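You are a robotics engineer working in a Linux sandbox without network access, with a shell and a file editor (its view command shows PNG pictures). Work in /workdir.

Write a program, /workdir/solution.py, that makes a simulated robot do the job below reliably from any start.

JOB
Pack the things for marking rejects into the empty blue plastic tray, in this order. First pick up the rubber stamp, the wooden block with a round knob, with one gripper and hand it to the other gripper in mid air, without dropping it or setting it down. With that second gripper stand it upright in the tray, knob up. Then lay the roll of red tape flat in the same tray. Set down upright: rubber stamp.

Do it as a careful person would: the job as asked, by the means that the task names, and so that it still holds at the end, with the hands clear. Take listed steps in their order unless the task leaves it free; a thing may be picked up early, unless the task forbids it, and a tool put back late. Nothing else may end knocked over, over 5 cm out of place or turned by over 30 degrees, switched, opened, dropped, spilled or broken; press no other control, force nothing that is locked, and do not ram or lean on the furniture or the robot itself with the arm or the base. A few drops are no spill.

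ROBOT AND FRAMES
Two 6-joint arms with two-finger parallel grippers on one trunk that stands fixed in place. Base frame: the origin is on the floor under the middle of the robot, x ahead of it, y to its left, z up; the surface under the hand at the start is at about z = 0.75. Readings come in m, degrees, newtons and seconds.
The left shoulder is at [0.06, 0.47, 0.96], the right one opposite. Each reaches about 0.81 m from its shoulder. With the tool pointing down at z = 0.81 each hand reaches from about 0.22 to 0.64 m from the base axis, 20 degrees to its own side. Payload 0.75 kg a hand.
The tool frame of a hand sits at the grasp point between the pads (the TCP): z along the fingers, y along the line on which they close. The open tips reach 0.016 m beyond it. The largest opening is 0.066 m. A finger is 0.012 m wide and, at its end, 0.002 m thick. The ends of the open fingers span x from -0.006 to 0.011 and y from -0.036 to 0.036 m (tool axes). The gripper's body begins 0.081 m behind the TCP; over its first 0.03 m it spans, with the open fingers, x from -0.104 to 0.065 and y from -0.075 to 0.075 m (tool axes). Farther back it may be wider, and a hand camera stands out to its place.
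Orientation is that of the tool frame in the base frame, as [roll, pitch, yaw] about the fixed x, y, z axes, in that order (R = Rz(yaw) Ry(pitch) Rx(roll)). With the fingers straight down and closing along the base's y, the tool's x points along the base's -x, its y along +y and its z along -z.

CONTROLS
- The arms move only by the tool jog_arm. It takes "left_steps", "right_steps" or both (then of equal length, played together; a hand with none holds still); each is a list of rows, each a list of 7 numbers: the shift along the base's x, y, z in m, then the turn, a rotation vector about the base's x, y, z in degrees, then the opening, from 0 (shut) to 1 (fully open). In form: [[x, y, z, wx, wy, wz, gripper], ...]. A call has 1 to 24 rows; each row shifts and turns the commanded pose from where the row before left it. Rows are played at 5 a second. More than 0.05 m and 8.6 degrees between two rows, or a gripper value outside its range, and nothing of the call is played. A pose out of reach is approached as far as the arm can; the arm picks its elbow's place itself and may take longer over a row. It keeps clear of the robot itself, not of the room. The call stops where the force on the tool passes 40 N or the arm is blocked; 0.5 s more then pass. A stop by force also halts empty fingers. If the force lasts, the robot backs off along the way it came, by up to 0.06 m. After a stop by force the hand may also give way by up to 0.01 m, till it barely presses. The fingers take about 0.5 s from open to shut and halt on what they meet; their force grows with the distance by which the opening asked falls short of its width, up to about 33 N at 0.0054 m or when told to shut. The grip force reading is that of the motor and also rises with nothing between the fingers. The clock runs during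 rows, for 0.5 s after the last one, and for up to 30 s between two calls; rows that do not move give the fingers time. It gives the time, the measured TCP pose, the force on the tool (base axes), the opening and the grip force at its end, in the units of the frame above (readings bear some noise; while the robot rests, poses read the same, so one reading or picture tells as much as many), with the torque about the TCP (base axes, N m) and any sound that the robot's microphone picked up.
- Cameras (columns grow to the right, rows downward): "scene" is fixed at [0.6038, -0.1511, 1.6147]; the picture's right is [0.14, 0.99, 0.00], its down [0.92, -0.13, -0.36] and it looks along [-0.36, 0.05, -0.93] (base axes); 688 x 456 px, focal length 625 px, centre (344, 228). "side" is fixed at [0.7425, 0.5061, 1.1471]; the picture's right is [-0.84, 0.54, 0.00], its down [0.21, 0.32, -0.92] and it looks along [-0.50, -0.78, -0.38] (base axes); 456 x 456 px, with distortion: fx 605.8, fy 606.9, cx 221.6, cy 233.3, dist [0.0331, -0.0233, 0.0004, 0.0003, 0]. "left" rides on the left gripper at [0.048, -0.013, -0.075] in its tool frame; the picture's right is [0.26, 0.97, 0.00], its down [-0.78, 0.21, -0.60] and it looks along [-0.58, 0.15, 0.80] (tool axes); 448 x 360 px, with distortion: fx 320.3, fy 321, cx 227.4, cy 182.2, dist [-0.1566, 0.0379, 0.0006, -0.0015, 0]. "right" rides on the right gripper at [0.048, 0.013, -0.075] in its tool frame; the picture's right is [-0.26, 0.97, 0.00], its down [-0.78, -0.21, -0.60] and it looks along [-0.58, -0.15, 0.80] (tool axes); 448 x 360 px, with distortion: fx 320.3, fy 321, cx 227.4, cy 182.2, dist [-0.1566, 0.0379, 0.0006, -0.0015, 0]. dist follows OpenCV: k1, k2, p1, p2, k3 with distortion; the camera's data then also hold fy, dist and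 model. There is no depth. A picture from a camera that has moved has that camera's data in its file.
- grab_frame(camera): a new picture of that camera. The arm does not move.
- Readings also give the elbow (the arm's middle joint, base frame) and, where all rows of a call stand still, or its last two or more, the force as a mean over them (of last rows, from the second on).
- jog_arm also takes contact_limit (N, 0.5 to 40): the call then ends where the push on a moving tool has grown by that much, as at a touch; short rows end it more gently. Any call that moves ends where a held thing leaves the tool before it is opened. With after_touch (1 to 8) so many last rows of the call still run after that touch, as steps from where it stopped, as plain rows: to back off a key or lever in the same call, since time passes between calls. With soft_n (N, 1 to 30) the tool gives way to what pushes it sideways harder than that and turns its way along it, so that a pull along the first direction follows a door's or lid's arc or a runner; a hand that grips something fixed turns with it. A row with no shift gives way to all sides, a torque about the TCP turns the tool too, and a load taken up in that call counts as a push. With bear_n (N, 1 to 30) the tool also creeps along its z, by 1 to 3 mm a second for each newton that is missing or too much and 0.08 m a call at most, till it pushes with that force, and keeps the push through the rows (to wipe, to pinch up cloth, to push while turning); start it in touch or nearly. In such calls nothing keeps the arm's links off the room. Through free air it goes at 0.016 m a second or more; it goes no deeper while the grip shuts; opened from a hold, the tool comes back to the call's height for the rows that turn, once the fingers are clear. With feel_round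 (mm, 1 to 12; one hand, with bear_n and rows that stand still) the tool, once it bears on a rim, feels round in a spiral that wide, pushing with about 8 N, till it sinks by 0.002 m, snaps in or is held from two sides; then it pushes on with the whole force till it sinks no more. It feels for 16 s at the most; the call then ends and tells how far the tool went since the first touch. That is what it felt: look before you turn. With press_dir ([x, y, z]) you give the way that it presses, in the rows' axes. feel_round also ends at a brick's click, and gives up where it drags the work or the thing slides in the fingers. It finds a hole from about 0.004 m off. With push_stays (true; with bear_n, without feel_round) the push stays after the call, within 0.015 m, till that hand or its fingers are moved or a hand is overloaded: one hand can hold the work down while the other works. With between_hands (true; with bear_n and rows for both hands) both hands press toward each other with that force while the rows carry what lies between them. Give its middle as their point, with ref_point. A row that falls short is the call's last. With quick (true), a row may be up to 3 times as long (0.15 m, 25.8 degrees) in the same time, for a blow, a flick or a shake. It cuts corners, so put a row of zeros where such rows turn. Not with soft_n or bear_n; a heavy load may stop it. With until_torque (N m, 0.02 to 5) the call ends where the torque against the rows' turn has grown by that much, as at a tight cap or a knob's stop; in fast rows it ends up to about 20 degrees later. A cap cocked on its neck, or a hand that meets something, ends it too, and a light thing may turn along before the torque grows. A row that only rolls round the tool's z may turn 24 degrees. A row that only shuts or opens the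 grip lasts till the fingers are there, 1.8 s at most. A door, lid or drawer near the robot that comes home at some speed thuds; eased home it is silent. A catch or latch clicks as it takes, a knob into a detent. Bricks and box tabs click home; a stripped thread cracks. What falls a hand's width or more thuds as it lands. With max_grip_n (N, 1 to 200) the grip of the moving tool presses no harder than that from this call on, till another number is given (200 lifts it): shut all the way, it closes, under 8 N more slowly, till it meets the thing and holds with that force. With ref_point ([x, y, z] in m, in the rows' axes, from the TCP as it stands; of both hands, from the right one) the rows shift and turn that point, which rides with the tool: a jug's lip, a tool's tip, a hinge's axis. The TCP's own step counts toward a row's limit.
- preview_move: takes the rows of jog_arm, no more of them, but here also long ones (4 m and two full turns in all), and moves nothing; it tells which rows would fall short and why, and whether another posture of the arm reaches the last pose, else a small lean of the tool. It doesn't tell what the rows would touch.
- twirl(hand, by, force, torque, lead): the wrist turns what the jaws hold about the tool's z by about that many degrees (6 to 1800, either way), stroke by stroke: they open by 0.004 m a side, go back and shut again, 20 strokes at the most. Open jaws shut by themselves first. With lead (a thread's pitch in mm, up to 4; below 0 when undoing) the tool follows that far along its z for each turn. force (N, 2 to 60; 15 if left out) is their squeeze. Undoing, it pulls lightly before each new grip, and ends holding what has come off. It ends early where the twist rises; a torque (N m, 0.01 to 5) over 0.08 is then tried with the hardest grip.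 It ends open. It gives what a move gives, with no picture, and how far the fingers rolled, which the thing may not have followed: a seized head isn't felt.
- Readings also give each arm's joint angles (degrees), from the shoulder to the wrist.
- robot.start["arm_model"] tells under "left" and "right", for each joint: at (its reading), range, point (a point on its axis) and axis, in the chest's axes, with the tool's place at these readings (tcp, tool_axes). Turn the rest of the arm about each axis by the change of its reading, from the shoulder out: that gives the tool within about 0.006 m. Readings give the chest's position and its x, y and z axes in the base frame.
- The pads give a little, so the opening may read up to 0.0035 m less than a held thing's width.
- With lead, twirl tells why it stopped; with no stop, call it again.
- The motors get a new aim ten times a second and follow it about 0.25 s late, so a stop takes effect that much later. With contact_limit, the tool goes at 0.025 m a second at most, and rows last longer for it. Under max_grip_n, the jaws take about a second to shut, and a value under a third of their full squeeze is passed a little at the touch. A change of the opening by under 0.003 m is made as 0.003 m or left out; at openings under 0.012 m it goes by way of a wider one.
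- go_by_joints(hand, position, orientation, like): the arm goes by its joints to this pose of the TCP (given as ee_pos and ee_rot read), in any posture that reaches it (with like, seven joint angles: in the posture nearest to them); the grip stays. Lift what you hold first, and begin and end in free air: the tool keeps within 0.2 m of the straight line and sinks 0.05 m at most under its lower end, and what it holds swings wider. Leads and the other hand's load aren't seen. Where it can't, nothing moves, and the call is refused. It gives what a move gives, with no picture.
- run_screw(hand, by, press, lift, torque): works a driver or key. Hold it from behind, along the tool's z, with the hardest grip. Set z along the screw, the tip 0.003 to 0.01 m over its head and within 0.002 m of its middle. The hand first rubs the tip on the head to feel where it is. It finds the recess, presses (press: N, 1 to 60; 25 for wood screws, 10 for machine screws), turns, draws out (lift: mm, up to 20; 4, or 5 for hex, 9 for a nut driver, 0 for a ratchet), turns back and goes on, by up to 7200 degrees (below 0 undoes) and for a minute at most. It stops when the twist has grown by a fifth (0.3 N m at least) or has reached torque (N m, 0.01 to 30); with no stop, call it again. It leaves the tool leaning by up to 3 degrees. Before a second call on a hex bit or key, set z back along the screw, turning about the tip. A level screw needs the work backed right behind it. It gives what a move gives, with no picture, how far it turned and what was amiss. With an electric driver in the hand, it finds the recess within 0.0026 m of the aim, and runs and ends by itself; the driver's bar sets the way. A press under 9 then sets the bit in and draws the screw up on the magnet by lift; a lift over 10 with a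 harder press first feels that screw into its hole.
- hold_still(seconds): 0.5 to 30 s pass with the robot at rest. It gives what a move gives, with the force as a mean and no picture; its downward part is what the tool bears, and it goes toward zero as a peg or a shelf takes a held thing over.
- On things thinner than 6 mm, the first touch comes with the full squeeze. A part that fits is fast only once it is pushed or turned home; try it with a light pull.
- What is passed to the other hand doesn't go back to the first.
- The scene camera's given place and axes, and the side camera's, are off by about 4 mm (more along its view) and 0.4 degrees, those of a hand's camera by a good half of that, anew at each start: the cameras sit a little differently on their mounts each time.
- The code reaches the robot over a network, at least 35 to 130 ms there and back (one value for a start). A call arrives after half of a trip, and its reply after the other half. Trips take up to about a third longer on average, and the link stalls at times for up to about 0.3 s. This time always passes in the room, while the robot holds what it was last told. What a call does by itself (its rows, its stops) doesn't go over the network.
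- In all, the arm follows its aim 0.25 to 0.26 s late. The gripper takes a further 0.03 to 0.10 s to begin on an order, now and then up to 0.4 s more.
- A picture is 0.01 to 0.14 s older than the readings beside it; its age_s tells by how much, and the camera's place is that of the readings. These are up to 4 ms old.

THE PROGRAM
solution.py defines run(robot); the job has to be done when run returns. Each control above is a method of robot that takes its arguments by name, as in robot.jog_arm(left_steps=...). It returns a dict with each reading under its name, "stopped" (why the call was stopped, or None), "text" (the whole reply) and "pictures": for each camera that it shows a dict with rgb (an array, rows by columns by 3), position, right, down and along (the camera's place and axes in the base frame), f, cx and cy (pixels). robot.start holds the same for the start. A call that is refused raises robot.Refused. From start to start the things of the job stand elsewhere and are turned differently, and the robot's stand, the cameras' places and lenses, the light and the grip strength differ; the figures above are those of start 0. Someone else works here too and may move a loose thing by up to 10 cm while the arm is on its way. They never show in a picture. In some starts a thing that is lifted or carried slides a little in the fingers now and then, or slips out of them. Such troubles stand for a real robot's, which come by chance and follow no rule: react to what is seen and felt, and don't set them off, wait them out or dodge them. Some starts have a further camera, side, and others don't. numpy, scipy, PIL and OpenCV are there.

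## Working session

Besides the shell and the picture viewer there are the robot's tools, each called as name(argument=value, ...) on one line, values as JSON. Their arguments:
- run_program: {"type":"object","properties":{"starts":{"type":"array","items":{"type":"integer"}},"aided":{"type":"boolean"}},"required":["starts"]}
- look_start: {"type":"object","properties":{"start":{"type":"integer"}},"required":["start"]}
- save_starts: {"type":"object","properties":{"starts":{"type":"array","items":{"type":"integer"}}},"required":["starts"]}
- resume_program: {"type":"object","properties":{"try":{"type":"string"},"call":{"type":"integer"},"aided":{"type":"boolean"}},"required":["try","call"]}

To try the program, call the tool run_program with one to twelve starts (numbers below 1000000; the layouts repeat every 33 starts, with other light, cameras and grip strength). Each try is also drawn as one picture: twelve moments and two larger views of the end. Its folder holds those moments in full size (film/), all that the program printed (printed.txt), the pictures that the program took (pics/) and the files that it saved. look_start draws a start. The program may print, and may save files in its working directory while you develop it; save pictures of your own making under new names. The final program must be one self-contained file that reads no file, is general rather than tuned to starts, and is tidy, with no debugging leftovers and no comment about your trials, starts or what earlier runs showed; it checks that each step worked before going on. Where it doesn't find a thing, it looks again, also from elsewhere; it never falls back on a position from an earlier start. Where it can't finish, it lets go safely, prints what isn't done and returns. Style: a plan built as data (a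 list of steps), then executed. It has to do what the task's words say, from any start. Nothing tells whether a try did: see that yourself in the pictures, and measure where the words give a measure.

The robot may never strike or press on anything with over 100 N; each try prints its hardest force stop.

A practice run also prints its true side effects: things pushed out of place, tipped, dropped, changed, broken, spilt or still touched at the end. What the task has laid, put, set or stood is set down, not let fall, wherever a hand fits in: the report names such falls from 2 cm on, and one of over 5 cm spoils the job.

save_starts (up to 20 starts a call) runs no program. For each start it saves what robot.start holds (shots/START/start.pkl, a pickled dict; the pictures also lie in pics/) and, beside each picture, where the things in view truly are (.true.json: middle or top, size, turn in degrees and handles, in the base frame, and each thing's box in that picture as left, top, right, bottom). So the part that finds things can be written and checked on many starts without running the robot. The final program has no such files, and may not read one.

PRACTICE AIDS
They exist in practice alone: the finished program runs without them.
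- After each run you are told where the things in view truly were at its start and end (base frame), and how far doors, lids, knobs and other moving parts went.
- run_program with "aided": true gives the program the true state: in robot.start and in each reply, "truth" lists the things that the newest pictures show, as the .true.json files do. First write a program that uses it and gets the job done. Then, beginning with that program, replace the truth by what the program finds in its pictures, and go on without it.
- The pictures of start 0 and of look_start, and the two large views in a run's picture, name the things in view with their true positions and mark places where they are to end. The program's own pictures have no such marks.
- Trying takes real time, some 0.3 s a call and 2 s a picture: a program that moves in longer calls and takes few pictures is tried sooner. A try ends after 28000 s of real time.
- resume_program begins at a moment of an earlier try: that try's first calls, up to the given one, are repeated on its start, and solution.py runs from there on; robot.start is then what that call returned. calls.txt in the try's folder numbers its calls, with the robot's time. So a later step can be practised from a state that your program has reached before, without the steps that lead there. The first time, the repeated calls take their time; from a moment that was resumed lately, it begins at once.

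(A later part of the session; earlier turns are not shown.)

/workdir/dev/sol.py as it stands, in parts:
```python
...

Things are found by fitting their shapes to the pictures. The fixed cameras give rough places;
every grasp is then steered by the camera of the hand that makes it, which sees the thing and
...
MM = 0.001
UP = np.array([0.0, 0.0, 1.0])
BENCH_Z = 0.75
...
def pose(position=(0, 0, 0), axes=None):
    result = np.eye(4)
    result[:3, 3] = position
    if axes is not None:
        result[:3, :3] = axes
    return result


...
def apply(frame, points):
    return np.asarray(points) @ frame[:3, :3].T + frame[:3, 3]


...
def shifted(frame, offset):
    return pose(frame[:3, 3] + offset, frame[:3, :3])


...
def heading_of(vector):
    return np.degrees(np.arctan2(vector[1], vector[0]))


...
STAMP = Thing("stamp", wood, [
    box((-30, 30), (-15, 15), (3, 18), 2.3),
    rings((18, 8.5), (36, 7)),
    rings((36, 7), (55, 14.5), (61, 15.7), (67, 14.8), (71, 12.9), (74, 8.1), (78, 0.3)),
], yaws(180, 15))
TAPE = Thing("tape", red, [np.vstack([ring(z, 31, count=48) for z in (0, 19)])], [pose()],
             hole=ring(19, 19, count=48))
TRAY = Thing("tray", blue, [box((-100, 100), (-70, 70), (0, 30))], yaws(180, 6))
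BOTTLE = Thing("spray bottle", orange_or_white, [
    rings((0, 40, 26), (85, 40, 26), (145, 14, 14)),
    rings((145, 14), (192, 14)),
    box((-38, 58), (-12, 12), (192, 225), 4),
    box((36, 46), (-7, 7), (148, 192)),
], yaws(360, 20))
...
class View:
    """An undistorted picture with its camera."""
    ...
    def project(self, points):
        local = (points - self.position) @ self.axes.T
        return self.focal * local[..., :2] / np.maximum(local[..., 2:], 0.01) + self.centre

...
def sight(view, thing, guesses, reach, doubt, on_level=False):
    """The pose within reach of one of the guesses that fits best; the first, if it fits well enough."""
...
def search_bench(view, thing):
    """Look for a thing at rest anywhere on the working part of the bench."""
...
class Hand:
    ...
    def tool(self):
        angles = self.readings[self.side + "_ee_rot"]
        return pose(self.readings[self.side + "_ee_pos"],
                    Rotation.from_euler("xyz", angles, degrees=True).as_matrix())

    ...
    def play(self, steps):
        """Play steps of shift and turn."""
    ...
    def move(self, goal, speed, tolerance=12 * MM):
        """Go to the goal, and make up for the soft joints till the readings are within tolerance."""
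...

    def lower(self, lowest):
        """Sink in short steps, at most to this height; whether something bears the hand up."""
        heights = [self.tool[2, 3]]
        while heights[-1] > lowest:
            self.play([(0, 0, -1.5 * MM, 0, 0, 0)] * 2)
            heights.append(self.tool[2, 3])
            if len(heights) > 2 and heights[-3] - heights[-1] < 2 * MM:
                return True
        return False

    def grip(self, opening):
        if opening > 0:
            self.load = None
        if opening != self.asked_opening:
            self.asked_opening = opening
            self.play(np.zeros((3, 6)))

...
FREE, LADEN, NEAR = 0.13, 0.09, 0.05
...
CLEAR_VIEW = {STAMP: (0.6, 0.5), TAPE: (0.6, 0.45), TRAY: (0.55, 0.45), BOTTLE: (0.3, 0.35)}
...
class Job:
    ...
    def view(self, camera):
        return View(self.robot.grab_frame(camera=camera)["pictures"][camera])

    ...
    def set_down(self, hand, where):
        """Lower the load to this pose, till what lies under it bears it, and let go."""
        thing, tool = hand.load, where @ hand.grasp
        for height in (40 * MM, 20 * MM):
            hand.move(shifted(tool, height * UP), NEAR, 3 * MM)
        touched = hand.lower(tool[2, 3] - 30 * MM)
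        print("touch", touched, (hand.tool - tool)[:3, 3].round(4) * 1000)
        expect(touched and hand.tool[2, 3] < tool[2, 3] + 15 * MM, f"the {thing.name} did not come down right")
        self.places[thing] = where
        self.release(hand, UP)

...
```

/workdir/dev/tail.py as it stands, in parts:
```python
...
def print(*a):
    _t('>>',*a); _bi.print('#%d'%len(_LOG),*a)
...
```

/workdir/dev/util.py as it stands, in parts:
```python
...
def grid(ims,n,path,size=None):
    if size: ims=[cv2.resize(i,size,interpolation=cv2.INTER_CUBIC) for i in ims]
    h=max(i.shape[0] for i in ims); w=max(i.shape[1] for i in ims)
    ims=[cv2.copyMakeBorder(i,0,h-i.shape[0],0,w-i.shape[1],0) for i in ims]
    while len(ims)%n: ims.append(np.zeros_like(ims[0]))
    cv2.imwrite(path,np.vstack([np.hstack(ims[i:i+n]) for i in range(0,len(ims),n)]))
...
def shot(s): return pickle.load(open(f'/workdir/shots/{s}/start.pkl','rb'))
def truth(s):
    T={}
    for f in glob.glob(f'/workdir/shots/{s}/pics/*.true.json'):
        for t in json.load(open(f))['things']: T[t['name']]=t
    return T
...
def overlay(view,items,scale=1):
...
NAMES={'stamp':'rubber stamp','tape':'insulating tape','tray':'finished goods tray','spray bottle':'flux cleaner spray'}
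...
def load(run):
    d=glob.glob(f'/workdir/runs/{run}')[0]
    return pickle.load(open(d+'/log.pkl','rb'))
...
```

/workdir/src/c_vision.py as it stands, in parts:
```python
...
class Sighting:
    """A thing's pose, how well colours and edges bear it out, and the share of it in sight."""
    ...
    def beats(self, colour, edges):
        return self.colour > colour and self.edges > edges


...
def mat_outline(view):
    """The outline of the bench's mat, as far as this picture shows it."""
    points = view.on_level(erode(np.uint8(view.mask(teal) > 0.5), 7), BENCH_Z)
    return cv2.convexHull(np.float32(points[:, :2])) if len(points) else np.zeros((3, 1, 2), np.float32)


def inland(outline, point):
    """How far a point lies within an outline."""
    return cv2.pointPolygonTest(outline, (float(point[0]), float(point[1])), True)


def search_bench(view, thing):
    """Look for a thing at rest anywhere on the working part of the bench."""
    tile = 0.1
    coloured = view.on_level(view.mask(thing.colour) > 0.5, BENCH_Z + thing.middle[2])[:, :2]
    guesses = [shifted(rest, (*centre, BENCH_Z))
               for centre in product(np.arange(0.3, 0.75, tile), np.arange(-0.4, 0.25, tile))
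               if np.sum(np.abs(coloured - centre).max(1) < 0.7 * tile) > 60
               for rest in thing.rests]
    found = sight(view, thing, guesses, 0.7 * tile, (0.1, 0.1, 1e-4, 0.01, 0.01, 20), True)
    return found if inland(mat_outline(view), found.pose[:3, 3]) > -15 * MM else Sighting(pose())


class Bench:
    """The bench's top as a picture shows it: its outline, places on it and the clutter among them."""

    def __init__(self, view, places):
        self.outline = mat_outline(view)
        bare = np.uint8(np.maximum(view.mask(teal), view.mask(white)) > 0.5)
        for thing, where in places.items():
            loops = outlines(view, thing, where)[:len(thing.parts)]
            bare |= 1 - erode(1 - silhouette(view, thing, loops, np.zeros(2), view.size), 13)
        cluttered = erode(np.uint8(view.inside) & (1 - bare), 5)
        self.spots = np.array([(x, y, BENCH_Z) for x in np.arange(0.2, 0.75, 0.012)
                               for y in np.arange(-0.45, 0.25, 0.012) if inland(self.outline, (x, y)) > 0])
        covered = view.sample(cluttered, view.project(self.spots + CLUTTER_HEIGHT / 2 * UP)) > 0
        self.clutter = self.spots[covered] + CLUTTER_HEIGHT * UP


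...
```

```bash
cd /workdir/dev; cat > t_re.py <<'E'
from util import *
import sol,sys
from sol import *
TH={t.name:t for t in (STAMP,TAPE,TRAY,BOTTLE)}
out=[]
for run,i in eval(sys.argv[1]):
    L,S,st=load(run); s=S[i]; cam,p=list(L[s['call']][2]['pictures'].items())[0]; v=View(p); th=TH[s['thing']]
    search=len(s['guesses'])>7 or s['args'][0]>.06
    f=search_bench(v,th) if search else sight(v,th,s['guesses'],*s['args'],**s['kw'])
    im=overlay(v,[(th,f.pose)],2); c=(v.project(apply(f.pose,th.middle))*2).astype(int); c=np.clip(c,240,np.array(im.shape[1::-1])-240)
    im=np.ascontiguousarray(im[c[1]-240:c[1]+240,c[0]-240:c[0]+240]); cv2.putText(im,'%s %d %.2f %.2f %.2f'%(run,i,f.colour,f.edges,f.shown),(5,20),0,.6,(0,255,255),2); out.append(im)
grid(out,4,'a.png')
E
python t_re.py '[("008_start11",2),("008_start11",21),("008_start11",56),("008_start13",26)]'
```

```text
(no output)
```

View /workdir/dev/a.png

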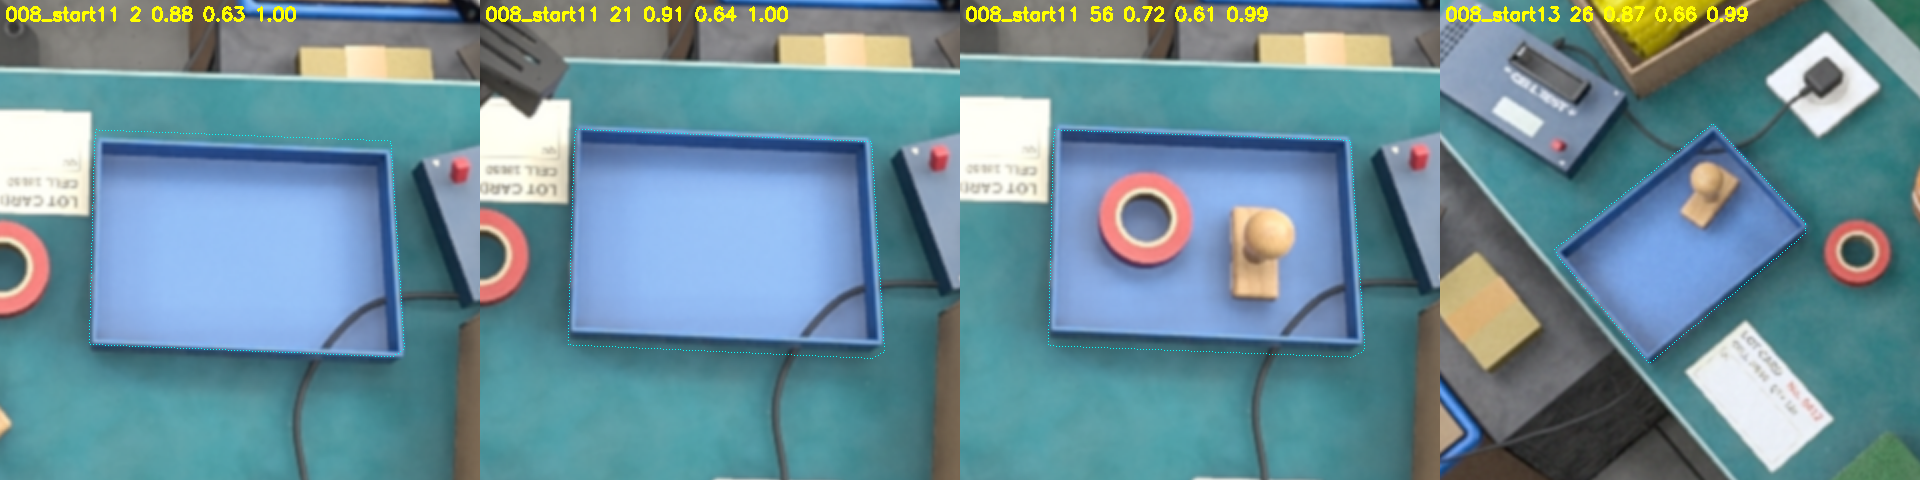

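```bash
cd /workdir/dev; python - <<'E'
from util import *
import collections
C=collections.defaultdict(lambda:collections.defaultdict(list))
for s in range(100):
    T=truth(s)
    for n in ('rubber stamp','insulating tape','finished goods tray'):
        C[n][tuple(T[n]['size'])].append(s)
for n in C:
    print(n)
    for k,v in C[n].items(): print('  ',k,len(v),v[:12])
for s in (11,44,77,13,0):
    T=truth(s); print(s,T['finished goods tray'],shot(s)['pictures']['scene']['position'],shot(s)['pictures']['scene']['f'])
E
```

```text
rubber stamp
   (0.062, 0.032, 0.078) 100 [0, 1, 2, 3, 4, 5, 6, 7, 8, 9, 10, 11]
insulating tape
   (0.062, 0.062, 0.019) 100 [0, 1, 2, 3, 4, 5, 6, 7, 8, 9, 10, 11]
finished goods tray
   (0.14, 0.2, 0.03) 100 [0, 1, 2, 3, 4, 5, 6, 7, 8, 9, 10, 11]
11 {'name': 'finished goods tray', 'centre': [0.537, -0.004, 0.765], 'size': [0.14, 0.2, 0.03], 'yaw': -46.0, 'tilt': 0, 'foot_top_z': [0.75, 0.78], 'box': [53, 53, 197, 240]} [ 0.5999 -0.2482  1.586 ] 626.4
44 {'name': 'finished goods tray', 'centre': [0.537, -0.004, 0.765], 'size': [0.14, 0.2, 0.03], 'yaw': -46.0, 'tilt': 0, 'foot_top_z': [0.75, 0.78], 'box': [96, 94, 232, 242]} [ 0.5365 -0.1257  1.6227] 626.4
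77 {'name': 'finished goods tray', 'centre': [0.537, -0.004, 0.765], 'size': [0.14, 0.2, 0.03], 'yaw': -46.0, 'tilt': 0, 'foot_top_z': [0.75, 0.78], 'box': [40, 56, 191, 239]} [0.304  0.0557 1.6149] 626.4
13 {'name': 'finished goods tray', 'centre': [0.482, -0.028, 0.765], 'size': [0.14, 0.2, 0.03], 'yaw': -135.0, 'tilt': 0, 'foot_top_z': [0.75, 0.78], 'box': [72, 72, 226, 234]} [ 0.1167 -0.158   1.929 ] 626.4
0 {'name': 'finished goods tray', 'centre': [0.517, 0.007, 0.765], 'size': [0.14, 0.2, 0.03], 'yaw': -135.0, 'tilt': 0, 'foot_top_z': [0.75, 0.78], 'box': [88, 84, 226, 229]} [ 0.6038 -0.1511  1.6147] 624.8
```

```bash
cd /workdir; python - <<'E'
p='src/c_vision.py'; s=open(p).read()
old=s[s.index("    found = sight(view, thing, guesses, 0.7 * tile"):s.index("class Bench")]
s=s.replace(old,'''    found = sight(view, thing, guesses, 0.7 * tile, (0.1, 0.1, 0.02, 0.01, 0.01, 20), True)
    ray = apply(found.pose, thing.middle) - view.position
    found.pose = shifted(found.pose, ray * (BENCH_Z - found.pose[2, 3]) / ray[2])
    return found if inland(mat_outline(view), found.pose[:3, 3]) > -15 * MM else Sighting(pose())


''')
open(p,'w').write(s)
p='src/f_hand.py'; s=open(p).read()
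old=s[s.index("    def lower(self"):s.index("    def grip(")]
s=s.replace(old,'''    def lower(self, lowest):
        """Sink in short steps, at most to this height; whether something bears the hand up."""
        heights = [self.tool[2, 3]]
        while heights[-1] > lowest:
            self.play([(0, 0, -1.5 * MM, 0, 0, 0)] * 2)
            heights.append(self.tool[2, 3])
            under_way = heights[0] - heights[-1] > 5 * MM
            patience = 3 if under_way else 10
            if len(heights) > patience and heights[-1 - patience] - heights[-1] < 2.5 * MM:
                self.play([(0, 0, 2.5 * MM, 0, 0, 0)] * 2)
                return True
        return False

''')
open(p,'w').write(s)
p='src/g_job.py'; s=open(p).read()
s=s.replace('''        for height in (40 * MM, 20 * MM):
            hand.move(shifted(tool, height * UP), NEAR, 3 * MM)
''','''        hand.move(shifted(tool, 42 * MM * UP), NEAR, 3 * MM)
        hand.move(shifted(tool, 22 * MM * UP), NEAR, 7 * MM)
''')
open(p,'w').write(s)
E
dev/build.sh tail.py; cd dev; cat > t_scene.py <<'E'
from util import *
import sol,time,sys
cam=sys.argv[1]; R={}
for s in eval(sys.argv[2]):
    v=sol.View(shot(s)['pictures'][cam]); T=truth(s)
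    for th in (sol.STAMP,sol.TAPE,sol.TRAY,sol.BOTTLE):
        f=sol.search_bench(v,th); t=T[NAMES[th.name]]
        e=np.linalg.norm(f.pose[:2,3]-t['centre'][:2])*1e3; y=sol.heading_of(f.pose[:3,0])-t['yaw']+(90 if th is sol.TRAY else 0)
        y=(y+90)%180-90 if th is not sol.TAPE else 0
        ok=f.beats(*sol.CLEAR_VIEW[th])
        if ok and e<35 and f.pose[2,2]>.95: R.setdefault(th.name,[]).append((e,abs(y),f.colour,f.edges))
        else: print(s,th.name[-6:],'FALSE' if ok else 'miss','e%.0f c%.2f e%.2f s%.2f up%.1f'%(e,f.colour,f.edges,f.shown,f.pose[2,2]),end='; ')
print(); np.set_printoptions(precision=2,suppress=True,linewidth=200)
for k,a in R.items():
    a=np.array(a); print(k,len(a),'err',np.percentile(a[:,0],[50,100]),'yaw',np.percentile(a[:,1],[50,100]),'c',np.percentile(a[:,2],[0,5,50]),'e',np.percentile(a[:,3],[0,5,50]))
E
export OMP_NUM_THREADS=1 OPENBLAS_NUM_THREADS=1; (python t_scene.py scene 'range(100)' > p1.txt 2>&1 & python t_scene.py side 'range(60)' > p2.txt 2>&1; wait); cat p1.txt p2.txt
```

```text
6 bottle miss e607 c0.00 e0.00 s0.00 up1.0; 11 bottle miss e624 c0.00 e0.00 s0.00 up1.0; Traceback (most recent call last):
  File "/workdir/dev/t_scene.py", line 7, in <module>
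    f=sol.search_bench(v,th); t=T[NAMES[th.name]]
                                ~^^^^^^^^^^^^^^^^
KeyError: 'flux cleaner spray'
1 tape miss e10 c0.52 e0.51 s0.99 up1.0; 1 bottle miss e644 c0.00 e0.00 s0.00 up1.0; 3 bottle miss e624 c0.00 e0.00 s0.00 up1.0; 4 bottle miss e655 c0.00 e0.00 s0.00 up1.0; 9 bottle miss e655 c0.00 e0.00 s0.00 up1.0; 10 bottle miss e644 c0.00 e0.00 s0.00 up1.0; 11 tape miss e2 c0.37 e0.64 s0.99 up1.0; 23 bottle miss e607 c0.00 e0.00 s0.00 up1.0; 27 bottle miss e644 c0.00 e0.00 s0.00 up1.0; 31 tape miss e13 c0.53 e0.59 s0.97 up1.0; 36 bottle miss e624 c0.00 e0.00 s0.00 up1.0; 37 bottle miss e231 c0.11 e0.05 s0.76 up1.0; 43 tape miss e1 c0.52 e0.63 s1.00 up1.0; 43 bottle miss e644 c0.00 e0.00 s0.00 up1.0; 44 tape miss e17 c0.41 e0.67 s0.98 up1.0; 44 bottle FALSE e40 c0.78 e0.59 s0.94 up1.0; Traceback (most recent call last):
  File "/workdir/dev/t_scene.py", line 7, in <module>
    f=sol.search_bench(v,th); t=T[NAMES[th.name]]
                                ~^^^^^^^^^^^^^^^^
KeyError: 'flux cleaner spray'
```

```bash
cd /workdir; ls; wc -l src/*.py; cat dev/build.sh; cat src/a_geometry.py src/b_things.py
```

```text
dev
pics
runs
shots
solution.py
src
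src_v1
src_v2
start0
   88 src/a_geometry.py
  100 src/b_things.py
  284 src/c_vision.py
  124 src/d_body.py
  193 src/e_grasps.py
  111 src/f_hand.py
  337 src/g_job.py
 1237 total
#!/bin/bash
# build.sh [tail]  -> dev/sol.py (library) and solution.py (with optional dev tail)
cd /workdir; cat src/[a-z]_*.py > dev/sol.py
if [ "$1" = lib ]; then exit; fi
cp dev/sol.py solution.py
if [ -n "$1" ]; then cat dev/$1 >> solution.py; fi
"""Hand a rubber stamp from the right gripper to the left, stand it in the blue tray, add the tape.

Things are found by fitting their shapes to the pictures. The fixed cameras give rough places;
every grasp is then steered by the camera of the hand that makes it, which sees the thing and
the fingers alike and so does not depend on the arm's imprecise pose readings.
"""
from dataclasses import dataclass
from functools import lru_cache
from itertools import product

import cv2
import numpy as np
from scipy.spatial import ConvexHull
from scipy.spatial.transform import Rotation

MM = 0.001
UP = np.array([0.0, 0.0, 1.0])
BENCH_Z = 0.75
CLUTTER_HEIGHT = 33 * MM


# ---------------------------------------------------------------- poses (4 x 4 matrices)

def pose(position=(0, 0, 0), axes=None):
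    result = np.eye(4)
    result[:3, 3] = position
    if axes is not None:
        result[:3, :3] = axes
    return result


def turn(vector):
    """Rotation matrix of a rotation vector in degrees."""
    return Rotation.from_rotvec(np.asarray(vector, float), degrees=True).as_matrix()


def turn_between(start, end):
    """Rotation vector in degrees, in base axes, that leads from one pose to another."""
    return Rotation.from_matrix(end[:3, :3] @ start[:3, :3].T).as_rotvec(degrees=True)


def apply(frame, points):
    return np.asarray(points) @ frame[:3, :3].T + frame[:3, 3]


def inverse(frame):
    return np.linalg.inv(frame)


def shifted(frame, offset):
    return pose(frame[:3, 3] + offset, frame[:3, :3])


def backed(tool, distance):
    """The tool pose drawn back along its fingers."""
    return shifted(tool, -distance * tool[:3, 2])


def between(start, end, share):
    position = start[:3, 3] + share * (end[:3, 3] - start[:3, 3])
    return pose(position, turn(share * turn_between(start, end)) @ start[:3, :3])


def flat(x, y, yaw=0.0, z=BENCH_Z):
    return pose((x, y, z), turn(UP * yaw))


def pointing(position, heading, lean):
    """Tool pose that points toward a heading, leaning out of the vertical, with level pads."""
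    return pose(position, turn(UP * heading) @ turn((0, 180 - lean, 0)))


def heading_of(vector):
    return np.degrees(np.arctan2(vector[1], vector[0]))


def angle_between(a, b):
    return np.degrees(np.arctan2(np.linalg.norm(np.cross(a, b)), np.dot(a, b)))


def gap(a, b):
    return np.linalg.norm(a[:3, 3] - b[:3, 3])


def twist(a, b):
    return np.linalg.norm(turn_between(a, b))


# ---------------------------------------------------------------- shapes and colours

def ring(z, radius, across=None, count=24):
    """Points of a level circle or ellipse, given in mm."""
    angle = np.linspace(0, 2 * np.pi, count, endpoint=False)
    return MM * np.column_stack([radius * np.cos(angle), (across or radius) * np.sin(angle),
                                 np.full(count, z)])


def rings(*profile):
    return np.vstack([ring(*entry) for entry in profile])


def box(xs, ys, zs, bevel=0.0):
    """Corner points of a box, given in mm."""
    corners = np.array(list(product(xs, ys, zs)), float)
    inward = np.sign(corners.mean(0) - corners) * bevel
    return MM * np.vstack([corners + inward * (1 - keep) for keep in np.eye(3)])


def within(values, low, high, soft):
    return np.clip(np.minimum(values - low, high - values) / soft + 0.5, 0, 1)


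def wood(hue, sat, val):
    return within(hue, 21, 48, 6) * within(sat, 0.24, 0.72, 0.08) * within(val, 0.12, 2, 0.06)


def red(hue, sat, val):
    return within(hue, -20, 15, 8) * within(sat, 0.3, 2, 0.1) * within(val, 0.12, 2, 0.06)


def blue(hue, sat, val):
    vivid = np.maximum(within(sat * val, 0.21, 2, 0.08), within(sat, 0.5, 2, 0.1))
    return within(hue, 203, 240, 8) * vivid * within(val, 0.12, 2, 0.06)


def teal(hue, sat, _):
    return within(hue, 160, 197, 1) * within(sat, 0.35, 2, 0.01)


def white(_, sat, val):
    return within(sat, -1, 0.2, 0.1) * within(val, 0.75, 2, 0.1)


def robot_grey(_, sat, val):
    return np.maximum(within(sat, -1, 0.2, 0.08) * within(val, -1, 0.62, 0.1), within(val, -1, 0.11, 0.04))


def orange_or_white(hue, sat, val):
    orange = within(hue, 12, 45, 6) * within(sat, 0.56, 2, 0.12) * within(val, 0.15, 2, 0.06)
    return np.maximum(orange, 0.6 * white(hue, sat, val))


@dataclass(eq=False)
class Thing:
    """Convex parts of one colour, with the origin under their middle, and how they can rest."""
    name: str
    colour: object
    parts: list
    rests: list
    hole: object = None

    @property
    def points(self):
        return np.vstack(self.parts)

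    @property
    def middle(self):
        return (self.points.min(0) + self.points.max(0)) / 2


def displacement(thing, a, b):
    """How far the thing's outline differs between two poses."""
    before, after = apply(a, thing.points), apply(b, thing.points)
    return np.linalg.norm(before[:, None] - after, axis=2).min(1).max()


def yaws(span, step, rest=None):
    rest = pose() if rest is None else rest
    return [flat(0, 0, yaw, 0) @ rest for yaw in range(0, span, step)]


KNOB = MM * np.array([0, 0, 61.0])
STAMP = Thing("stamp", wood, [
    box((-30, 30), (-15, 15), (3, 18), 2.3),
    rings((18, 8.5), (36, 7)),
    rings((36, 7), (55, 14.5), (61, 15.7), (67, 14.8), (71, 12.9), (74, 8.1), (78, 0.3)),
], yaws(180, 15))
TAPE = Thing("tape", red, [np.vstack([ring(z, 31, count=48) for z in (0, 19)])], [pose()],
             hole=ring(19, 19, count=48))
TRAY = Thing("tray", blue, [box((-100, 100), (-70, 70), (0, 30))], yaws(180, 6))
BOTTLE = Thing("spray bottle", orange_or_white, [
    rings((0, 40, 26), (85, 40, 26), (145, 14, 14)),
    rings((145, 14), (192, 14)),
    box((-38, 58), (-12, 12), (192, 225), 4),
    box((36, 46), (-7, 7), (148, 192)),
], yaws(360, 20))
```

```bash
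cd /workdir; cat src/c_vision.py
```

```text
# ---------------------------------------------------------------- vision

def balanced(rgb):
    """The picture without its colour cast, which its nearly grey parts tell."""
    pixels, gain = rgb[::4, ::4].reshape(-1, 3), np.ones(3, np.float32)
    for tint in (0.3, 0.15, 0.1):
        top = (pixels * gain).max(1)
        greys = pixels[(np.ptp(pixels * gain, axis=1) < tint * top) & (top > 0.12) & (top < 0.85)]
        if len(greys) > 100:
            gain = np.clip(1 / np.median(greys / greys.mean(1, keepdims=True), axis=0), 0.86, 1.17)
    return np.minimum(rgb * gain, 1)


class View:
    """An undistorted picture with its camera."""

    BORDER = 32

    def __init__(self, picture):
        rgb = balanced(np.asarray(picture["rgb"], np.float32) / 255)
        self.position = np.asarray(picture["position"], float)
        self.axes = np.array([picture["right"], picture["down"], picture["along"]], float)
        self.focal = picture["f"]
        self.centre = np.array([picture["cx"], picture["cy"]]) + self.BORDER
        self.size = np.array(rgb.shape[1::-1]) + 2 * self.BORDER
        lens = np.array([[self.focal, 0, picture["cx"]],
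                         [0, picture.get("fy", self.focal), picture["cy"]], [0, 0, 1]])
        pinhole = np.array([[self.focal, 0, self.centre[0]],
                            [0, self.focal, self.centre[1]], [0, 0, 1]])
        maps = cv2.initUndistortRectifyMap(lens, np.asarray(picture.get("dist", np.zeros(5)), float),
                                           None, pinhole, tuple(map(int, self.size)), cv2.CV_32FC1)
        inside = cv2.remap(np.ones(rgb.shape[:2], np.float32), *maps, cv2.INTER_LINEAR) > 0.99
        self.rgb = cv2.GaussianBlur(
            cv2.remap(rgb, *maps, cv2.INTER_LINEAR, borderMode=cv2.BORDER_REPLICATE), (0, 0), 0.8)
        hue, sat, val = cv2.split(cv2.cvtColor(self.rgb, cv2.COLOR_RGB2HSV))
        self.hsv = ((hue + 60) % 360 - 60, sat, val)
        self.inside = inside.astype(np.float32)
        self.known = np.float32(self.inside * (1 - robot_grey(*self.hsv)))
        self.contrast = self.rgb @ np.float32([[1, 0.5, 0.12], [-1, 0.5, 0.12], [0, -1, 0.12]])
        self.masks = {}

    def mask(self, colour):
        if colour not in self.masks:
            self.masks[colour] = np.float32(colour(*self.hsv) * self.inside)
        return self.masks[colour]

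    def depth(self, points):
        return (points - self.position) @ self.axes[2]

    def project(self, points):
        local = (points - self.position) @ self.axes.T
        return self.focal * local[..., :2] / np.maximum(local[..., 2:], 0.01) + self.centre

    def ray(self, pixel):
        return np.append((pixel - self.centre) / self.focal, 1) @ self.axes

    def sample(self, image, pixels):
        columns, rows = np.clip(np.round(pixels).astype(int), 0, self.size - 1).T
        return image[rows, columns]

    def on_level(self, image, z):
        """Where the rays through the image's set pixels meet this height."""
        rows, columns = np.nonzero(image)
        slopes = (np.column_stack([columns, rows]) - self.centre) / self.focal
        rays = slopes @ self.axes[:2] + self.axes[2]
        return self.position + rays * ((z - self.position[2]) / np.minimum(rays[:, 2:], -0.05))

    def outline(self, points):
        """Those corners of a convex part that make up its outline in the picture."""
        return points[cv2.convexHull(np.float32(self.project(points)), returnPoints=False)[:, 0]]


@dataclass
class Sighting:
    """A thing's pose, how well colours and edges bear it out, and the share of it in sight."""
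    pose: np.ndarray
    colour: float = 0.0
    edges: float = 0.0
    shown: float = 0.0

    @property
    def merit(self):
        return self.colour + 2 * self.edges

    def beats(self, colour, edges):
        return self.colour > colour and self.edges > edges


def outlines(view, thing, where):
    """The corner points in space of each part's outline and of the hole, with the thing inside."""
    loops = [view.outline(apply(where, part)) for part in thing.parts]
    return loops if thing.hole is None else loops + [view.outline(apply(where, thing.hole))[::-1]]


def silhouette(view, thing, loops, corner, size, cell=1):
    image = np.zeros(size[::-1], np.uint8)
    for index, loop in enumerate(loops):
        polygon = np.round((view.project(loop) / cell - corner) * 16).astype(np.int32)
        cv2.fillConvexPoly(image, polygon, int(index < len(thing.parts)), shift=4)
    return image


def window(image, corner, size, cell):
    """A cut-out of the image, counted in cells of so many pixels."""
    return cv2.warpAffine(image, np.float32([[1 / cell, 0, -corner[0]], [0, 1 / cell, -corner[1]]]),
                          tuple(map(int, size)), flags=cv2.INTER_NEAREST)


def match(view, thing, where, reach, on_level=False):
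    """Slide the thing's silhouette over the picture by up to reach and score its colours."""
    middle = apply(where, thing.middle)
    depth = view.depth(middle)
    if depth < 0.04:
        return Sighting(where)
    loops = outlines(view, thing, where)
    pixels = np.clip(view.project(np.vstack(loops)), -view.size / 2, 1.5 * view.size)
    cell = max(1, int(np.ptp(pixels, axis=0).max() / 45))
    band = int(np.clip(7 * MM * view.focal / depth / cell, 3, 6))
    slide = int(reach * view.focal / depth / cell)
    corner = np.floor(pixels.min(0) / cell).astype(int) - band
    size = np.ceil(pixels.max(0) / cell).astype(int) + band - corner
    colour = window(view.mask(thing.colour), corner - slide, size + 2 * slide, cell)
    body = silhouette(view, thing, loops, corner, size, cell)
    around = cv2.dilate(body, cv2.getStructuringElement(cv2.MORPH_ELLIPSE, (2 * band + 1,) * 2)) - body
    if colour.sum() <= 0.1 * body.sum() or not around.any():
        return Sighting(where)
    known = np.maximum(window(view.known, corner - slide, size + 2 * slide, cell), colour)

    def share(image, region):
        return cv2.matchTemplate(image, np.float32(region / region.sum()), cv2.TM_CCORR)

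    shown = share(known, body)
    score = (1.1 * share(colour, body) / (shown + 0.1)
             - 0.8 * share(colour, around) / (share(known, around) + 0.1))
    row, column = np.unravel_index(np.argmax(score), score.shape)
    ray = view.ray(view.project(middle) + cell * np.array([column - slide, row - slide]))
    if on_level:
        depth = (middle[2] - view.position[2]) / min(ray[2], -0.05)
    return Sighting(shifted(where, view.position + depth * ray - middle),
                    colour=float(score[row, column]), shown=float(shown[row, column]))


def contour(view, thing, where):
    """Points in space along the silhouette's border, and their outward normals in the picture."""
    loops = outlines(view, thing, where)
    spacing = np.clip(view.focal * 1.2 * MM / view.depth(apply(where, thing.middle)), 1.5, 4)
    points, normals = [], []
    for loop in loops:
        sides = np.roll(loop, -1, 0) - loop
        steps = view.project(loop + sides) - view.project(loop)
        lengths = np.linalg.norm(steps, axis=1) + 1e-9
        ends = np.cumsum(lengths)
        along = np.arange(spacing / 2, ends[-1], max(spacing, ends[-1] / 600))
        side = np.searchsorted(ends, along)
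        points.append(loop[side] + sides[side] * (1 - (ends[side] - along) / lengths[side])[:, None])
        normals.append(steps[side, ::-1] * (1, -1) / lengths[side, None])
    points, normals = np.vstack(points), np.vstack(normals)
    body = silhouette(view, thing, loops, np.zeros(2), view.size)
    free = view.sample(body, view.project(points) + 2 * normals) == 0
    return points[free], normals[free]


def edge_offsets(view, thing, pixels, normals, reach):
    """How far along each normal the thing's colour ends, how clearly, and whether that shows."""
    steps = np.arange(-reach - 5, reach + 6)
    grid = np.float32(pixels[:, None] + steps[None, :, None] * normals[:, None])
    contrast, colour, known, inside = (
        cv2.remap(image, grid[..., 0], grid[..., 1], cv2.INTER_LINEAR)
        for image in (view.contrast, view.mask(thing.colour), view.known, view.inside))

    def mean(profile, offsets):
        return np.mean([profile[:, 5 + k:len(steps) - 5 + k] for k in offsets], axis=0)

    jump = np.linalg.norm(mean(contrast, (1, 2)) - mean(contrast, (-1, -2)), axis=2)
    merit = (jump * mean(colour, (-2, -3, -4)) * (1 - 0.75 * mean(colour, (3, 4, 5)))
             * (mean(inside, (-5, 5)) > 0.99) * np.exp(-0.5 * (steps[5:-5] / reach) ** 2))
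    rows = np.arange(len(pixels))
    best = np.clip(merit.argmax(1), 1, 2 * reach - 1)
    before, peak, after = (jump[rows, best + k] for k in (-1, 0, 1))
    fraction = np.clip((after - before) / np.maximum(4 * peak - 2 * (before + after), 1e-6), -1, 1)
    weight = np.clip(merit[rows, best] / 0.08, 0, 1) * (0.4 + 0.6 * mean(known, (3, 4, 5))[rows, best])
    shows = np.maximum(known, colour)[:, reach + 2] > 0.5
    return best - reach + fraction, weight, shows


def refine(view, thing, where, prior, doubt, reaches):
    """Fit the outline to the picture's edges; doubt is the prior's spread (3 x m, 3 x degrees)."""
    stiffness = np.diag(1 / np.asarray(doubt, float) ** 2)
    edges = 0.0
    scale = np.clip(view.focal / view.depth(apply(where, thing.middle)) * MM, 0.8, 2.5)
    for reach in reaches:
        reach = max(3, int(reach * scale))
        middle = apply(where, thing.middle)
        points, normals = contour(view, thing, where)
        if len(points) < 20:
            return where, 0.0
        offset, weight, shows = edge_offsets(view, thing, view.project(points), normals, reach)
        local = (points - view.position) @ view.axes.T
        slope = np.column_stack([normals, -np.sum(normals * local[:, :2], 1) / local[:, 2]])
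        slope = slope * view.focal / np.maximum(local[:, 2:], 0.01) @ view.axes
        jacobian = np.hstack([slope, np.radians(np.cross(points - middle, slope))])
        pull = np.append(apply(prior, thing.middle) - middle, turn_between(where, prior))
        change = np.zeros(6)
        for _ in range(5):
            misfit = offset - jacobian @ change
            trust = 0.1 * weight / (1 + (misfit / max(1, reach / 4)) ** 2)
            change = np.linalg.solve(jacobian.T * trust @ jacobian + stiffness,
                                     jacobian.T * trust @ offset + stiffness @ pull)
        where = pose(middle + change[:3], turn(change[3:])) @ shifted(where, -middle)
        edges = np.sum((np.abs(misfit) < 1 + scale / 2) & (weight > 0.2) & shows) / (shows.sum() + 10)
    return where, float(edges)


def sight(view, thing, guesses, reach, doubt, on_level=False):
    """The pose within reach of one of the guesses that fits best; the first, if it fits well enough."""
    def fit(where, prior, reaches):
        where, edges = refine(view, thing, where, prior, doubt, reaches)
        scored = match(view, thing, where, 0)
        return Sighting(where, scored.colour, edges, scored.shown)

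    matches = sorted(((match(view, thing, guess, reach, on_level), guess) for guess in guesses),
                     key=lambda pair: -pair[0].colour)
    best = max((fit(found.pose, guess, (7, 7, 5, 5, 4, 3, 2, 2)) for found, guess in matches[:6]
                if found.colour > 0.2), key=lambda found: found.merit, default=Sighting(pose()))
    for guess in guesses[:1]:
        unmoved = fit(guess, guess, (3, 2, 2, 2))
        if unmoved.merit > best.merit - 0.15:
            return unmoved
    return best


def erode(image, width):
    return cv2.erode(image, np.ones((width, width), np.uint8))


def mat_outline(view):
    """The outline of the bench's mat, as far as this picture shows it."""
    points = view.on_level(erode(np.uint8(view.mask(teal) > 0.5), 7), BENCH_Z)
    return cv2.convexHull(np.float32(points[:, :2])) if len(points) else np.zeros((3, 1, 2), np.float32)


def inland(outline, point):
    """How far a point lies within an outline."""
    return cv2.pointPolygonTest(outline, (float(point[0]), float(point[1])), True)


def search_bench(view, thing):
    """Look for a thing at rest anywhere on the working part of the bench."""
    tile = 0.1
    coloured = view.on_level(view.mask(thing.colour) > 0.5, BENCH_Z + thing.middle[2])[:, :2]
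    guesses = [shifted(rest, (*centre, BENCH_Z))
               for centre in product(np.arange(0.3, 0.75, tile), np.arange(-0.4, 0.25, tile))
               if np.sum(np.abs(coloured - centre).max(1) < 0.7 * tile) > 60
               for rest in thing.rests]
    found = sight(view, thing, guesses, 0.7 * tile, (0.1, 0.1, 0.02, 0.01, 0.01, 20), True)
    ray = apply(found.pose, thing.middle) - view.position
    found.pose = shifted(found.pose, ray * (BENCH_Z - found.pose[2, 3]) / ray[2])
    return found if inland(mat_outline(view), found.pose[:3, 3]) > -15 * MM else Sighting(pose())


class Bench:
    """The bench's top as a picture shows it: its outline, places on it and the clutter among them."""

    def __init__(self, view, places):
        self.outline = mat_outline(view)
        bare = np.uint8(np.maximum(view.mask(teal), view.mask(white)) > 0.5)
        for thing, where in places.items():
            loops = outlines(view, thing, where)[:len(thing.parts)]
            bare |= 1 - erode(1 - silhouette(view, thing, loops, np.zeros(2), view.size), 13)
        cluttered = erode(np.uint8(view.inside) & (1 - bare), 5)
        self.spots = np.array([(x, y, BENCH_Z) for x in np.arange(0.2, 0.75, 0.012)
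                               for y in np.arange(-0.45, 0.25, 0.012) if inland(self.outline, (x, y)) > 0])
        covered = view.sample(cluttered, view.project(self.spots + CLUTTER_HEIGHT / 2 * UP)) > 0
        self.clutter = self.spots[covered] + CLUTTER_HEIGHT * UP


def floor_marks(view, tray):
    """Places on the tray's floor where something dark lies, such as a cord."""
    points = apply(tray, MM * np.array(list(product(range(-92, 93, 2), range(-62, 63, 2), [6]))))
    inside, _, sat, val = (view.sample(image, view.project(points)) for image in (view.inside, *view.hsv))
    dark = (val < 0.45 * np.median(val)) & (sat < 0.5) & (inside > 0)
    return points[dark][::max(1, dark.sum() // 60)]
```

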